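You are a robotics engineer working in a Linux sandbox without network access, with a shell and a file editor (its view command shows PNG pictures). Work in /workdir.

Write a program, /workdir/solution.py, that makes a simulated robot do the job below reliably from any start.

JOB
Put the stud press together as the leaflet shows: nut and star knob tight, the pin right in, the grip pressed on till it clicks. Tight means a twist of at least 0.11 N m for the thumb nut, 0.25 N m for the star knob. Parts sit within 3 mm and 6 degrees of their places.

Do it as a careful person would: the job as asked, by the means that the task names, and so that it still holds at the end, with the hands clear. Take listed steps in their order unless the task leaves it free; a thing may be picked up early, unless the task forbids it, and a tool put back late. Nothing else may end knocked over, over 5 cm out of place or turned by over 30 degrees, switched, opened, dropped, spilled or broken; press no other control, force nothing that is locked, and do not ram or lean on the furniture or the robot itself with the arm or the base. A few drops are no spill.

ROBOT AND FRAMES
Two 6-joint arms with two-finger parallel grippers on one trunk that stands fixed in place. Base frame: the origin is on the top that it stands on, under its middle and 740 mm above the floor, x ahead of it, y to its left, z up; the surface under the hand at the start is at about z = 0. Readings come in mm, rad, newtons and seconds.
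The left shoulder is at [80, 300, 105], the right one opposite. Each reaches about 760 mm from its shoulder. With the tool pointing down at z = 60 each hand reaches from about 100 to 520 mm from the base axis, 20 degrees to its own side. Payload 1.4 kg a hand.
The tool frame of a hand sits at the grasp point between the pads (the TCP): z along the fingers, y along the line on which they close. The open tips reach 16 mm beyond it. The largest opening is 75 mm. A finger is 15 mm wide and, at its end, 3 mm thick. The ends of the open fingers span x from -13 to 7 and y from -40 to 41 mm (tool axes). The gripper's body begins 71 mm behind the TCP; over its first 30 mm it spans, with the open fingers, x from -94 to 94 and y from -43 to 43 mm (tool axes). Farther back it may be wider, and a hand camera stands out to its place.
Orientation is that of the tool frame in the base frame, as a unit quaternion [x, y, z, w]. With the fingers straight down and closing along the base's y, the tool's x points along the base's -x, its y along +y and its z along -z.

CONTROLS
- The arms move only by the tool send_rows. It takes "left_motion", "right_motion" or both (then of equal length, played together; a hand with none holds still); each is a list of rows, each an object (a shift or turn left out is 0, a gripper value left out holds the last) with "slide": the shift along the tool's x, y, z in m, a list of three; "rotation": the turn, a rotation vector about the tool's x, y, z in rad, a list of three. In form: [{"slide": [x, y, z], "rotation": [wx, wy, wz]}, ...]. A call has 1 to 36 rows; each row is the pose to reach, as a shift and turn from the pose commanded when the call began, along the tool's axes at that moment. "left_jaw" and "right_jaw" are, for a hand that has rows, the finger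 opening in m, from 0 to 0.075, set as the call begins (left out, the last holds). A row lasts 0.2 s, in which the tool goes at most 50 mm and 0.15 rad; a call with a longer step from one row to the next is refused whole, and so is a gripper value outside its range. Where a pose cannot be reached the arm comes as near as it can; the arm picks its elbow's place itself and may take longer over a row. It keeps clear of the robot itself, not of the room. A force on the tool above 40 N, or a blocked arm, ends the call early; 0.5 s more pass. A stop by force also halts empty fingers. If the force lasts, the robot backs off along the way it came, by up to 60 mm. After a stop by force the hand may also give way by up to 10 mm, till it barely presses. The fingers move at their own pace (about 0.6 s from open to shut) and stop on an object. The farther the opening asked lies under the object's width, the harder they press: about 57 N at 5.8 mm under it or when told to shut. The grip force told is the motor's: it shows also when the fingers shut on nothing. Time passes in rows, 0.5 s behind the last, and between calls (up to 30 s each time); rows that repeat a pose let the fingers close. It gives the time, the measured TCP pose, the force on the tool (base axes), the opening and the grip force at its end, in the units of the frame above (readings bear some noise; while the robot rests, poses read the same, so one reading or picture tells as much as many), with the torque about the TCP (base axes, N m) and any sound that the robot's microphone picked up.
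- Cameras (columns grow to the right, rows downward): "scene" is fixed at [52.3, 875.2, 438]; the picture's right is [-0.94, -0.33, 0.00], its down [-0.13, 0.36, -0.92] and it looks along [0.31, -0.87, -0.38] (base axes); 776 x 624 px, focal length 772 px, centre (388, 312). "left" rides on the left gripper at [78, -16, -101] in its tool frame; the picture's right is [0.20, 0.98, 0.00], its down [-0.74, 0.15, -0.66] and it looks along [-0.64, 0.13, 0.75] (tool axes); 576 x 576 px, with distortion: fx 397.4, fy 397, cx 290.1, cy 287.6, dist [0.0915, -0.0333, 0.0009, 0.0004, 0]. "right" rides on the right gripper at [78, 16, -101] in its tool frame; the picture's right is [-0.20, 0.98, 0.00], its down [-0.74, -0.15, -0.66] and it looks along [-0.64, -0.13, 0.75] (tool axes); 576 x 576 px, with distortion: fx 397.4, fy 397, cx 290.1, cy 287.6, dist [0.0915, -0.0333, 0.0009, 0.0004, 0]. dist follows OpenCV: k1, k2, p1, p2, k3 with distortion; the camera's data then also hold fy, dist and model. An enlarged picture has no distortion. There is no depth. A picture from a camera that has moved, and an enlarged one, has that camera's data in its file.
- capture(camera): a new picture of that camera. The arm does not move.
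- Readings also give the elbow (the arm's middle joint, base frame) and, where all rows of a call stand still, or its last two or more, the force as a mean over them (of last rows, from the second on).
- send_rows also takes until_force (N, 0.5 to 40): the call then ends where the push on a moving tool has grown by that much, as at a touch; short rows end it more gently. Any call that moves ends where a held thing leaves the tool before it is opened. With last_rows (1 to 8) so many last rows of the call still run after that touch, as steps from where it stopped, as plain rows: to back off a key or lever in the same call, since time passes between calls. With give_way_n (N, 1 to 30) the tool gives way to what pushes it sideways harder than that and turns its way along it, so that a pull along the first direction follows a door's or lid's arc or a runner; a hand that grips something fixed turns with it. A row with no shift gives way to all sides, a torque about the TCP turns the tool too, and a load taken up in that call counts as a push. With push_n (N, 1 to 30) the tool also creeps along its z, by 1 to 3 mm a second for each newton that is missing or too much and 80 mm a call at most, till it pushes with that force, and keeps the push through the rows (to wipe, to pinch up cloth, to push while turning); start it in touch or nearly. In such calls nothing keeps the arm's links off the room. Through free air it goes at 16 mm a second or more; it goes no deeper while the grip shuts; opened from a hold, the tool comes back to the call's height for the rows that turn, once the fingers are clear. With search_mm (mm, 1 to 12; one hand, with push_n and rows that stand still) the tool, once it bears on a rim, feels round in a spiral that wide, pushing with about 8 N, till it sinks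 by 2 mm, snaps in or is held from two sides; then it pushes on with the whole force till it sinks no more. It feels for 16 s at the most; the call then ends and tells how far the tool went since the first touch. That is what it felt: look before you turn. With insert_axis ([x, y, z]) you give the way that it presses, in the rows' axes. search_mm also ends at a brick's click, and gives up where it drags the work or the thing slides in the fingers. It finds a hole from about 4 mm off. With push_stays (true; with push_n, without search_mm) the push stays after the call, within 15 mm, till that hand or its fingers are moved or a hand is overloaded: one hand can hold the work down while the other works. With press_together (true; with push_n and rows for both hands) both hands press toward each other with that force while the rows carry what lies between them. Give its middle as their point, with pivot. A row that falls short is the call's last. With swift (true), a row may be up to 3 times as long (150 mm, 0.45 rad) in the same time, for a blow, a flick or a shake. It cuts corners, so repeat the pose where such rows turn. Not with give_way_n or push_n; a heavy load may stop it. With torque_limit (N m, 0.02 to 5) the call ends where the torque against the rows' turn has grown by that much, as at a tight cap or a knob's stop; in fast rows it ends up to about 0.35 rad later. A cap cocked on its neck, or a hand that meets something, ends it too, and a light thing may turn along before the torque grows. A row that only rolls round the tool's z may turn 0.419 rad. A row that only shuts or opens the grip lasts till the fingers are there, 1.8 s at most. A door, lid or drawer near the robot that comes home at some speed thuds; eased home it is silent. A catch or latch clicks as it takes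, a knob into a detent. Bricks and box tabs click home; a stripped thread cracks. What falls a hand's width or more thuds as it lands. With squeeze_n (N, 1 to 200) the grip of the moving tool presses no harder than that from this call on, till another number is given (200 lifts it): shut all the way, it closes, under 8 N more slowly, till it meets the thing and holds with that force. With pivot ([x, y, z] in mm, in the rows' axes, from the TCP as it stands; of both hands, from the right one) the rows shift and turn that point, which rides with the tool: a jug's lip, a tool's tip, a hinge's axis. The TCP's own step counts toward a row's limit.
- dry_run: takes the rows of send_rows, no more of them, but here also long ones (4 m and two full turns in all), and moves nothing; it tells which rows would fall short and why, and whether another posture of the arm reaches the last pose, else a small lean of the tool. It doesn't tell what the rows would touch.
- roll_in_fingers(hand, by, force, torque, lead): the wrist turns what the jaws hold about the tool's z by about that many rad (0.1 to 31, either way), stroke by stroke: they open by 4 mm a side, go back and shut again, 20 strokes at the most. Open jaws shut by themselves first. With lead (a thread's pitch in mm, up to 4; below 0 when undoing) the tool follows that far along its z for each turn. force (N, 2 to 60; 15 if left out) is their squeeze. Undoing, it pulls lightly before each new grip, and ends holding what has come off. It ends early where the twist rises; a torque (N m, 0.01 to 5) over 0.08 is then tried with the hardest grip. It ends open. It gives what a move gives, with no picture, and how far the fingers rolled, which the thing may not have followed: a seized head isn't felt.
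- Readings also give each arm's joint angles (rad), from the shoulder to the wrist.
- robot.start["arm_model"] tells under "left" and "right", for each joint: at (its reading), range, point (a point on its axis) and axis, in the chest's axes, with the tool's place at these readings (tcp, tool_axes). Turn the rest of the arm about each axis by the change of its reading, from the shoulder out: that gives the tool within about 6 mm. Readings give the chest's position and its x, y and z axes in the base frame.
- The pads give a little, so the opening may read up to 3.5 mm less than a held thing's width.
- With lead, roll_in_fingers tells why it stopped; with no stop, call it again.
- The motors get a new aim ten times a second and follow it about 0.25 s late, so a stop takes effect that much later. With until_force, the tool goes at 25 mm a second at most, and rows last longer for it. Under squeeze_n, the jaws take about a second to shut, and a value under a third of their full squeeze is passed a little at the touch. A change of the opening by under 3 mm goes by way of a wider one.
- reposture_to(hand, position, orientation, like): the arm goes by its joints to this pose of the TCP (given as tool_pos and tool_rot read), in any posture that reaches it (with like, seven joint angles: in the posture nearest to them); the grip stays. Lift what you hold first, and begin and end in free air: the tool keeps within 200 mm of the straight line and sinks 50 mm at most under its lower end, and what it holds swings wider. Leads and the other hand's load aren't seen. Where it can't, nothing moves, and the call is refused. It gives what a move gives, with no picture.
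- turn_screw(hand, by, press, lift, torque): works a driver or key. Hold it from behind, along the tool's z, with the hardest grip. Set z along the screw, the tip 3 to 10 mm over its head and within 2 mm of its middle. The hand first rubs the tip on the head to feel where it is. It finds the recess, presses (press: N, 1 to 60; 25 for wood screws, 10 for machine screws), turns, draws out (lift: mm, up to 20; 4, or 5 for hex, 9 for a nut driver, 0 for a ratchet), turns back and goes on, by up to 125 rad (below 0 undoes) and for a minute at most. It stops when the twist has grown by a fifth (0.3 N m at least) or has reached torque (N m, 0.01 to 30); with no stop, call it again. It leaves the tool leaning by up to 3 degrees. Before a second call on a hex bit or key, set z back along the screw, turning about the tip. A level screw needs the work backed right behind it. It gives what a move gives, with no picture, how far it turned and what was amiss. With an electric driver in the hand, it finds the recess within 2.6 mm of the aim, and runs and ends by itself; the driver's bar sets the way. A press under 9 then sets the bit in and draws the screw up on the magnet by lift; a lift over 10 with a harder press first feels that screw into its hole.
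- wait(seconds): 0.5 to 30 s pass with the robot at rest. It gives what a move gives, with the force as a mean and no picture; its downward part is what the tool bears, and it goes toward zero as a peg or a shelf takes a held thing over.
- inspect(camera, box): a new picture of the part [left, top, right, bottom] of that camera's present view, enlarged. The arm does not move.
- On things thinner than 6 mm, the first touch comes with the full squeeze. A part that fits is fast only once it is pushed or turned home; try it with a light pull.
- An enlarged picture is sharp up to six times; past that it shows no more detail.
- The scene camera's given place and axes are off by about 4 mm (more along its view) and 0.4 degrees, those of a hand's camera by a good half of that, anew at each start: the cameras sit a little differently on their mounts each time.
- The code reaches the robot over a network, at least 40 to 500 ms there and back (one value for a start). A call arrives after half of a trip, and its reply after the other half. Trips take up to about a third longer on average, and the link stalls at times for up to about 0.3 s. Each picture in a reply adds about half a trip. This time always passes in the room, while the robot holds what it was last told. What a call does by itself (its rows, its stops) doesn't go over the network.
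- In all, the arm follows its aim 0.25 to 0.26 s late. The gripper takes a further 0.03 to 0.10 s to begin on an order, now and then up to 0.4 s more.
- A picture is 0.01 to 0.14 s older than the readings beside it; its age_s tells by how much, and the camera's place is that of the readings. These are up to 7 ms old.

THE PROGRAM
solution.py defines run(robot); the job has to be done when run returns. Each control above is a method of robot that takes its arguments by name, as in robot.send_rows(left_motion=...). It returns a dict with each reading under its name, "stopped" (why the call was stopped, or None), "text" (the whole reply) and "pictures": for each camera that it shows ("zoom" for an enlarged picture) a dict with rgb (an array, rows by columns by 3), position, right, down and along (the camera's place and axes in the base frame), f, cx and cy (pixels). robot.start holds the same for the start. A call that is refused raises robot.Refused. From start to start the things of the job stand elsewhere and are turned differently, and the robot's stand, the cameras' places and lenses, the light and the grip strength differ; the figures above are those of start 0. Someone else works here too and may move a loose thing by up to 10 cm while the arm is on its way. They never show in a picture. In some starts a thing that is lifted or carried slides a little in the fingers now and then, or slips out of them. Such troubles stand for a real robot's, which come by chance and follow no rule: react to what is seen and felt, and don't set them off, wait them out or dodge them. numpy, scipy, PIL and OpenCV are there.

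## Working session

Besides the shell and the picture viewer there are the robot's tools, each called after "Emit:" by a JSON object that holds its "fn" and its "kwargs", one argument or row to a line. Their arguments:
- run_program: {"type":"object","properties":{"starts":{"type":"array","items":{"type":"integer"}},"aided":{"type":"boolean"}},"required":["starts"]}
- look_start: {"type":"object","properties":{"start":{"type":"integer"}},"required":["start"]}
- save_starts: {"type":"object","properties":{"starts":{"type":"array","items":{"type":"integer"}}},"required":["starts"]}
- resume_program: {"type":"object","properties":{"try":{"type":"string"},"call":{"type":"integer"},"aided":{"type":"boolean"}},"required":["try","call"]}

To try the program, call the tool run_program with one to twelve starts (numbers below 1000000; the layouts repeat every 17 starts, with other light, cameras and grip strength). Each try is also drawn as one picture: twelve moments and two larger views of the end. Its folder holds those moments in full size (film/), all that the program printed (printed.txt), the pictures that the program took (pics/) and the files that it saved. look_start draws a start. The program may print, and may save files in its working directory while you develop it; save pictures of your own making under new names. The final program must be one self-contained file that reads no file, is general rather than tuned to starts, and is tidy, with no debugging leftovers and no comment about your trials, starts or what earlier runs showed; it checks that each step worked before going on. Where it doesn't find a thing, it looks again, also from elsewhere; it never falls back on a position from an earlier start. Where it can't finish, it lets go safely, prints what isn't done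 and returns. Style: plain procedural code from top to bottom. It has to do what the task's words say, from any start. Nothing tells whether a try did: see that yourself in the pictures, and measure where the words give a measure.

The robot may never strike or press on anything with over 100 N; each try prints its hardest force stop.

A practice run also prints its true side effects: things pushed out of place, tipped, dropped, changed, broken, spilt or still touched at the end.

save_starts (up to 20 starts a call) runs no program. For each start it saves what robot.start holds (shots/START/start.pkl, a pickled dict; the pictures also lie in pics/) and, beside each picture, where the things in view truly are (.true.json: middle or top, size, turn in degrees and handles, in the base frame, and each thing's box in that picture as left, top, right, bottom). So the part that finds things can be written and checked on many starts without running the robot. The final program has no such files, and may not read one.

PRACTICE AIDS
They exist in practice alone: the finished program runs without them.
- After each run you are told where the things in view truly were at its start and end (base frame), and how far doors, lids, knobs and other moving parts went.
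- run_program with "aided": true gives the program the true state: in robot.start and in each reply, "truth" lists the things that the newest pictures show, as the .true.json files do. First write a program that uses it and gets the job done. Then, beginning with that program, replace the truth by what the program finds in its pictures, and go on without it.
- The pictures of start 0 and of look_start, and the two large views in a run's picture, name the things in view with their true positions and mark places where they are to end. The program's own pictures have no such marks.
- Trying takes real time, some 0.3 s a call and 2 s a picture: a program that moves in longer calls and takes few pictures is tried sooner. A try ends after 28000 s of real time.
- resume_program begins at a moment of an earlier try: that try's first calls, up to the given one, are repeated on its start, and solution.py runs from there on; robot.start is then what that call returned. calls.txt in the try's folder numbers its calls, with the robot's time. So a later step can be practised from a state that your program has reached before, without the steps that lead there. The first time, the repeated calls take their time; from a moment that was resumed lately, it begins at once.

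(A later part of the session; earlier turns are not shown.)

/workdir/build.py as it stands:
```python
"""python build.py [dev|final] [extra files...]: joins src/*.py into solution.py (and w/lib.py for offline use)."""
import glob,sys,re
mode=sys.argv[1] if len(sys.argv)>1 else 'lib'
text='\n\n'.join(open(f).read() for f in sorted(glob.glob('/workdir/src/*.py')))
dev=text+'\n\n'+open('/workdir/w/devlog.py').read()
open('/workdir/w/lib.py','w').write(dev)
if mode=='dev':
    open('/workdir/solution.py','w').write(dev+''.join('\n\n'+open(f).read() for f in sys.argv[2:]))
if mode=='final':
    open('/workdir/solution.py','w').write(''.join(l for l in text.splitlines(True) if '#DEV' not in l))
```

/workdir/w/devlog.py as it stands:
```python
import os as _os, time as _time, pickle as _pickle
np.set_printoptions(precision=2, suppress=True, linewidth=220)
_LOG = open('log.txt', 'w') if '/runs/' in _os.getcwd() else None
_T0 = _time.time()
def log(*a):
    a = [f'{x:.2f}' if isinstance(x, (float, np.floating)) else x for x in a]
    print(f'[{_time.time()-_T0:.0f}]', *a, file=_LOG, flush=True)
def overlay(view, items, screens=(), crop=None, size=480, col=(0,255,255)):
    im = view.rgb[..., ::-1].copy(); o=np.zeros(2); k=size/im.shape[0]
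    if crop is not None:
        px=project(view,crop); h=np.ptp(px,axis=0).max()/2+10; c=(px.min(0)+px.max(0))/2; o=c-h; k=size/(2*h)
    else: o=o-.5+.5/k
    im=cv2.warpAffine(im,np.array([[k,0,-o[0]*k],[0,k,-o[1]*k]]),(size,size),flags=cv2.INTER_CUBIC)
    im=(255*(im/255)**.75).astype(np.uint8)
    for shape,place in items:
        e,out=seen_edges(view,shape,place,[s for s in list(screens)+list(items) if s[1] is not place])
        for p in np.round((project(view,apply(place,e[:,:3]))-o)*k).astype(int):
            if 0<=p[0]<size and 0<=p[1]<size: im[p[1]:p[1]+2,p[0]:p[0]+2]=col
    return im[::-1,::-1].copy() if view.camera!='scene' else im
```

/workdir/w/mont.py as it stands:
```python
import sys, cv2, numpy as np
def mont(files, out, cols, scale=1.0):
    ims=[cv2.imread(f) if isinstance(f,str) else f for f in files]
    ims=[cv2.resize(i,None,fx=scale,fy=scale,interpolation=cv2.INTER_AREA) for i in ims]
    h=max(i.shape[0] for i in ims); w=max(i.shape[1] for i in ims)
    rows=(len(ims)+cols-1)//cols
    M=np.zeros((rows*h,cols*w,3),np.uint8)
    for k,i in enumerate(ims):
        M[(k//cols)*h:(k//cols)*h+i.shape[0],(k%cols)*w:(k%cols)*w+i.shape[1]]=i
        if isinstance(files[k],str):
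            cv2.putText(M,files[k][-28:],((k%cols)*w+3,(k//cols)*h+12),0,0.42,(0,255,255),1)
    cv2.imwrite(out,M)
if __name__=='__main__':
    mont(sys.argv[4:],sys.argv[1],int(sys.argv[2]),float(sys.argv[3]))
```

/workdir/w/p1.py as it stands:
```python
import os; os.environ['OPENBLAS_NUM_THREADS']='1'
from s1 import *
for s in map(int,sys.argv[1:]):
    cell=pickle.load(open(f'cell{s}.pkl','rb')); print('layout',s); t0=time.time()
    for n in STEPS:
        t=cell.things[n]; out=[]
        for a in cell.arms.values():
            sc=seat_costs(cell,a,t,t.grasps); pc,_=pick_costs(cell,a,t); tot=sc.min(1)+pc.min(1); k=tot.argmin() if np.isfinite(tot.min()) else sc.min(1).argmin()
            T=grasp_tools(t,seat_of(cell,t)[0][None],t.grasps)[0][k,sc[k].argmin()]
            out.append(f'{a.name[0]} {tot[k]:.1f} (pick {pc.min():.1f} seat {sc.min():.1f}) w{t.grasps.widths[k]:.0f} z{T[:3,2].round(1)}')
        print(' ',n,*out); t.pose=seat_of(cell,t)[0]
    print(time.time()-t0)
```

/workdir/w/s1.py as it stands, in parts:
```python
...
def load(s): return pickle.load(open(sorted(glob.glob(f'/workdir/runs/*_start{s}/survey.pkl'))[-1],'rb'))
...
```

View /workdir/w/leaflet_keep.png

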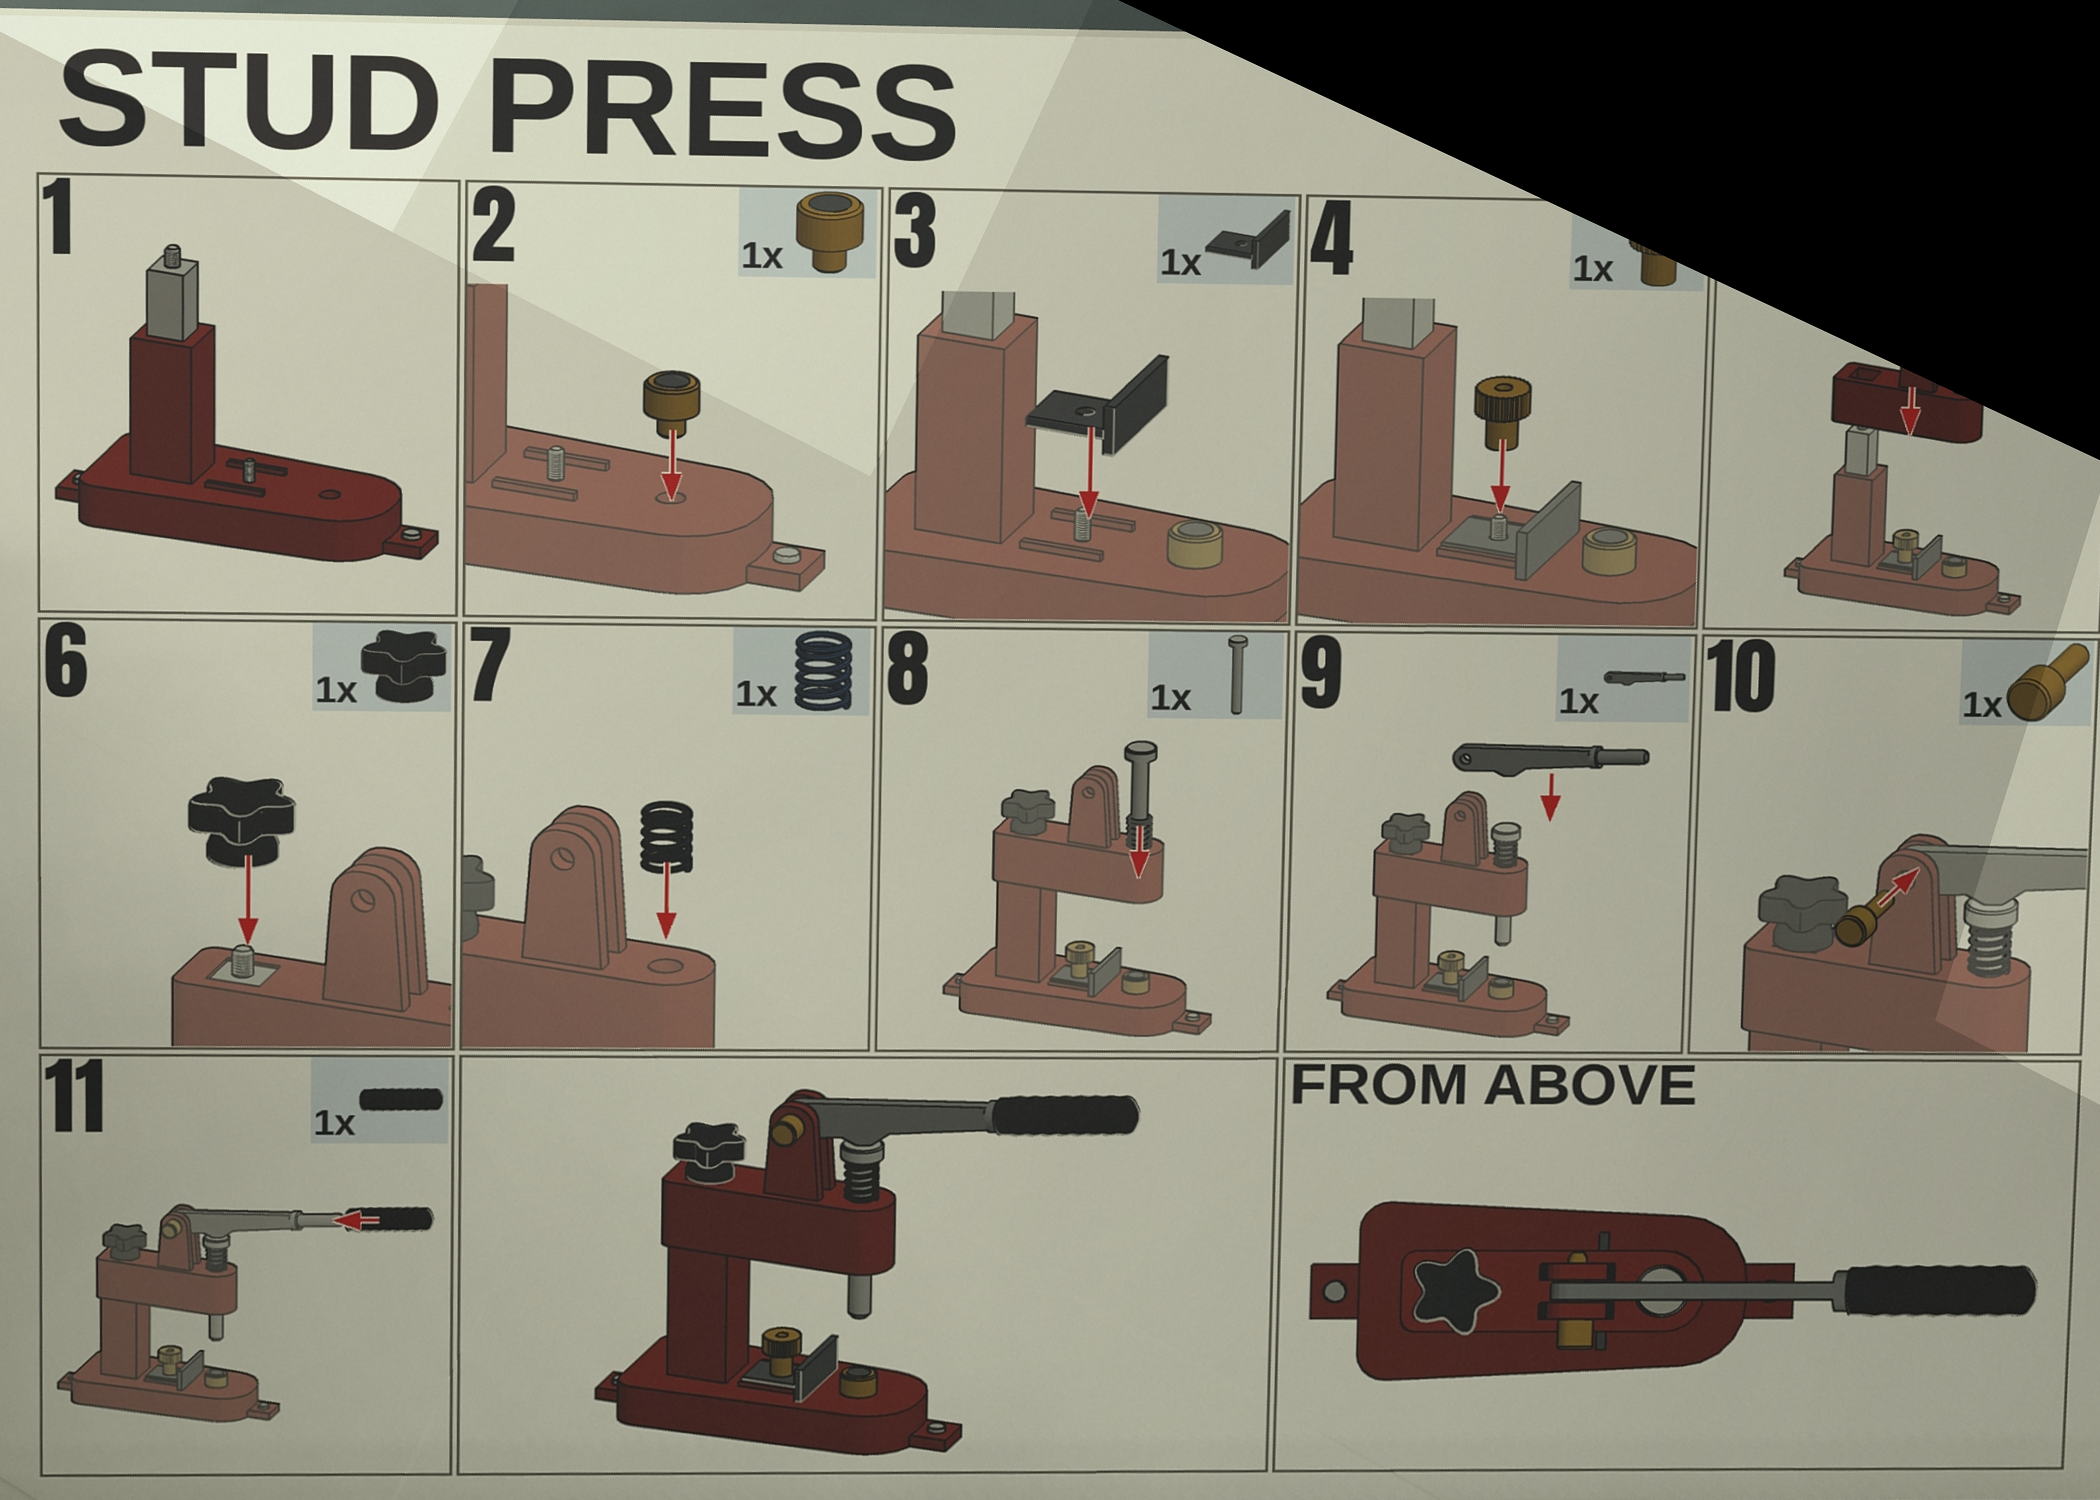

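View /workdir/start0/pics/000_scene.png

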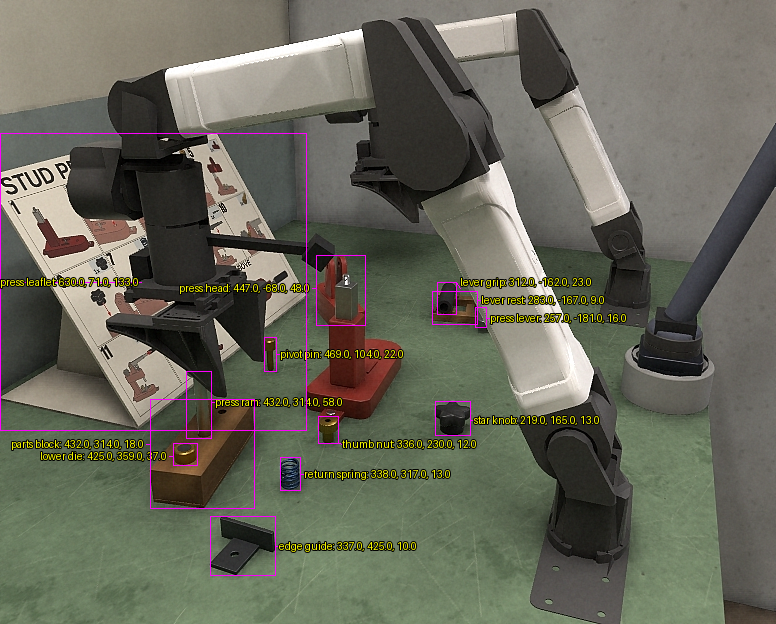

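```bash
cd /workdir && python3 build.py && cd w && python3 p1.py 0 2 4 2>&1 | tail -40; python3 - <<'E'
import pickle,sys
sys.path.insert(0,'/workdir/w')
from s1 import *
cell,views,sv,truth=load(0)
for k,t in truth.items(): print(k,{a:b for a,b in t.items() if a!='box'})
E
head -20 /workdir/runs/006_start0/calls.txt; tail -3 /workdir/runs/006_start0/calls.txt; ls /workdir/runs/006_start0
```

```text
layout 0
  die l 3.1 (pick 1.2 seat 1.9) w20 z[ 0. -0. -1.] r inf (pick inf seat 2.0) w20 z[ 0. -0. -1.]
  guide l 1.7 (pick 0.0 seat 1.7) w4 z[ 0. -0. -1.] r inf (pick inf seat 1.8) w4 z[ 0.3 -0.  -1. ]
  nut l 0.7 (pick 0.0 seat 0.7) w20 z[ 0. -0. -1.] r 2.4 (pick 1.2 seat 1.2) w20 z[ 0.   0.7 -0.7]
  head l 0.7 (pick 0.1 seat 0.5) w25 z[-0.  -0.7 -0.7] r inf (pick 0.1 seat 0.5) w25 z[ 0.   0.7 -0.7]
  knob l 1.0 (pick 0.0 seat 0.4) w37 z[ 0.2 -0.5 -0.9] r inf (pick 0.0 seat 2.3) w37 z[ 0.7 -0.  -0.7]
  spring l 2.9 (pick 0.0 seat 2.6) w18 z[ 0.5  0.1 -0.9] r inf (pick inf seat 0.9) w18 z[ 0.   0.5 -0.9]
  ram l 2.7 (pick 0.0 seat 2.4) w23 z[-0.  -0.7 -0.7] r 2.1 (pick 0.5 seat 0.5) w23 z[ 0.3  0.9 -0.3]
  lever l inf (pick 0.4 seat 0.5) w8 z[-0.  -0.7 -0.8] r inf (pick 0.2 seat 0.6) w8 z[ 0.   0.6 -0.8]
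  pin l 1.7 (pick 0.0 seat 1.7) w15 z[ 1.  -0.  -0.3] r 5.1 (pick 0.1 seat 1.8) w15 z[ 0.5  0.2 -0.8]
  grip l inf (pick 0.1 seat 2.1) w21 z[ 0.9 -0.1 -0.5] r 2.6 (pick 0.0 seat 0.2) w21 z[ 0.7 -0.1 -0.7]
9.345274686813354
layout 2
  die l 3.5 (pick 1.4 seat 2.0) w20 z[ 0.3  0.1 -1. ] r inf (pick inf seat 1.9) w20 z[ 0. -0. -1.]
  guide l 2.0 (pick 0.3 seat 1.8) w4 z[ 0.3 -0.  -1. ] r 1.8 (pick 0.0 seat 1.8) w4 z[ 0. -0. -1.]
  nut l 1.7 (pick 0.0 seat 1.7) w20 z[ 0. -0. -1.] r 1.4 (pick 0.0 seat 1.2) w20 z[ 0.   0.7 -0.7]
  head l inf (pick 0.1 seat 0.5) w25 z[-0.  -0.7 -0.7] r inf (pick 0.5 seat 0.5) w25 z[ 0.   0.7 -0.7]
  knob l inf (pick 1.2 seat 0.4) w37 z[ 0.2 -0.5 -0.9] r inf (pick 1.5 seat 1.0) w37 z[ 0.2  0.5 -0.9]
  spring l inf (pick 0.9 seat 3.0) w18 z[ 0.8  0.2 -0.5] r inf (pick 1.5 seat 0.9) w18 z[ 0.   0.5 -0.9]
  ram l 2.8 (pick 0.0 seat 2.4) w23 z[-0.  -0.7 -0.7] r 0.7 (pick 0.2 seat 0.5) w23 z[ 0.2  0.7 -0.7]
  lever l inf (pick 0.6 seat 0.7) w8 z[-0.  -0.6 -0.8] r inf (pick 0.0 seat 0.9) w8 z[ 0.   0.8 -0.6]
  pin l 2.1 (pick 0.1 seat 1.7) w15 z[ 0.9 -0.  -0.5] r 2.5 (pick 0.2 seat 1.8) w15 z[ 0.7 -0.  -0.7]
  grip l 6.9 (pick 1.4 seat 3.3) w21 z[ 0.4 -0.8 -0.5] r 1.7 (pick 0.0 seat 0.3) w21 z[ 0.5  0.1 -0.9]
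7.807717323303223
layout 4
  die l 3.3 (pick 1.5 seat 1.9) w20 z[ 0. -0. -1.] r inf (pick inf seat 1.9) w20 z[ 0. -0. -1.]
  guide l inf (pick 0.5 seat 1.7) w4 z[ 0. -0. -1.] r inf (pick 0.7 seat 1.8) w4 z[ 0.3 -0.  -1. ]
  nut l 0.7 (pick 0.0 seat 0.7) w20 z[ 0. -0. -1.] r 1.4 (pick 0.2 seat 1.2) w20 z[ 0.   0.7 -0.7]
  head l inf (pick 1.7 seat 0.2) w25 z[ 0.  -0.5 -0.9] r inf (pick inf seat 0.4) w25 z[ 0.   0.5 -0.9]
  knob l 1.0 (pick 0.0 seat 0.4) w37 z[ 0.2 -0.5 -0.9] r 1.1 (pick 0.0 seat 1.0) w37 z[ 0.2  0.5 -0.9]
  spring l inf (pick 1.7 seat 1.8) w18 z[ 0.  -0.3 -1. ] r inf (pick 0.8 seat 0.9) w18 z[ 0.   0.5 -0.9]
  ram l 2.1 (pick 0.0 seat 1.9) w23 z[ 0.  -0.7 -0.7] r 1.5 (pick 0.5 seat 0.5) w23 z[ 0.   0.9 -0.5]
  lever l inf (pick 0.4 seat 0.5) w8 z[ 0.  -0.6 -0.8] r inf (pick 0.2 seat 0.4) w8 z[ 0.   0.6 -0.8]
  pin l 2.4 (pick 0.0 seat 1.9) w15 z[ 0.9 -0.  -0.5] r inf (pick 0.3 seat 2.3) w15 z[ 0.9  0.4 -0.2]
  grip l 3.7 (pick 0.3 seat 2.8) w21 z[ 0.7 -0.4 -0.6] r 1.0 (pick 0.2 seat 0.2) w21 z[ 0.4  0.6 -0.7]
9.024873971939087
lower die {'name': 'lower die', 'centre': [425.0, 359.0, 37.0], 'size': [20.0, 20.0, 22.0], 'yaw': -81.0, 'tilt': 0, 'foot_top_z': [26.0, 48.0]}
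edge guide {'name': 'edge guide', 'centre': [337.0, 425.0, 10.0], 'size': [40.0, 52.0, 20.0], 'yaw': -94.0, 'tilt': 0, 'foot_top_z': [0.0, 20.0]}
press head {'name': 'press head', 'centre': [447.0, -68.0, 48.0], 'size': [128.0, 36.0, 96.0], 'yaw': -49.0, 'tilt': 0, 'foot_top_z': [0.0, 96.0]}
return spring {'name': 'return spring', 'centre': [338.0, 317.0, 13.0], 'size': [19.0, 19.0, 26.0], 'yaw': -55.0, 'tilt': 0, 'foot_top_z': [0.0, 26.0]}
press ram {'name': 'press ram', 'centre': [432.0, 314.0, 58.0], 'size': [23.0, 23.0, 108.0], 'yaw': -81.0, 'tilt': 0, 'foot_top_z': [4.0, 112.0]}
press lever {'name': 'press lever', 'centre': [257.0, -181.0, 16.0], 'size': [27.0, 18.0, 171.0], 'yaw': 9.0, 'tilt': 90, 'foot_top_z': [7.0, 25.0]}
pivot pin {'name': 'pivot pin', 'centre': [469.0, 104.0, 22.0], 'size': [15.0, 15.0, 43.0], 'yaw': -27.0, 'tilt': 0, 'foot_top_z': [0.0, 43.0]}
thumb nut {'name': 'thumb nut', 'centre': [336.0, 230.0, 12.0], 'size': [21.0, 21.0, 24.0], 'yaw': 84.0, 'tilt': 0, 'foot_top_z': [0.0, 24.0]}
star knob {'name': 'star knob', 'centre': [219.0, 165.0, 13.0], 'size': [36.0, 38.0, 25.0], 'yaw': 68.0, 'tilt': 0, 'foot_top_z': [0.0, 25.0]}
lever grip {'name': 'lever grip', 'centre': [312.0, -162.0, 23.0], 'size': [22.0, 22.0, 80.0], 'yaw': 9.0, 'tilt': 90, 'foot_top_z': [10.0, 36.0]}
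parts block {'name': 'parts block', 'centre': [432.0, 314.0, 18.0], 'size': [136.0, 50.0, 36.0], 'yaw': -81.0, 'tilt': 0, 'foot_top_z': [0.0, 36.0]}
lever rest {'name': 'lever rest', 'centre': [283.0, -167.0, 9.0], 'size': [80.0, 94.0, 17.0], 'yaw': -81.0, 'tilt': 0, 'foot_top_z': [0.0, 17.0]}
press leaflet {'name': 'press leaflet', 'centre': [630.0, 71.0, 133.0], 'size': [420.0, 193.0, 265.0], 'yaw': -91.0, 'tilt': 0, 'foot_top_z': [0.0, 265.0]}
letter s type {'name': 'letter s type', 'centre': [375.0, 583.0, 24.0], 'size': [12.0, 18.0, 23.0], 'yaw': -90.0, 'tilt': 0, 'foot_top_z': [12.0, 35.0]}
type stick {'name': 'type stick', 'centre': [280.0, 625.0, 9.0], 'size': [126.0, 44.0, 17.0], 'yaw': -90.0, 'tilt': 0, 'foot_top_z': [0.0, 17.0]}
figure four type {'name': 'figure four type', 'centre': [375.0, 625.0, 24.0], 'size': [13.0, 18.0, 23.0], 'yaw': 90.0, 'tilt': 0, 'foot_top_z': [12.0, 35.0]}
letter l type {'name': 'letter l type', 'centre': [280.0, 625.0, 24.0], 'size': [11.0, 18.0, 23.0], 'yaw': -90.0, 'tilt': 0, 'foot_top_z': [12.0, 35.0]}
letter z type {'name': 'letter z type', 'centre': [280.0, 667.0, 24.0], 'size': [12.0, 18.0, 23.0], 'yaw': -90.0, 'tilt': 0, 'foot_top_z': [12.0, 35.0]}
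1 3.1 s send_rows
2 6.4 s send_rows
3 10.2 s send_rows
4 10.6 s capture
5 15.4 s send_rows
6 15.7 s capture
7 18.4 s send_rows
8 18.7 s capture
9 22.9 s send_rows
10 23.3 s capture
11 27.0 s send_rows
12 27.4 s capture
13 30.5 s send_rows
14 30.9 s capture
15 34.1 s send_rows
16 34.5 s capture
17 39.1 s send_rows
18 39.5 s capture
19 42.3 s send_rows
20 42.6 s capture
75 162.2 s capture
76 169.0 s send_rows
77 181.0 s capture
calls.txt
film
film.png
log.txt
pics
printed.txt
solution.py
survey.pkl
```

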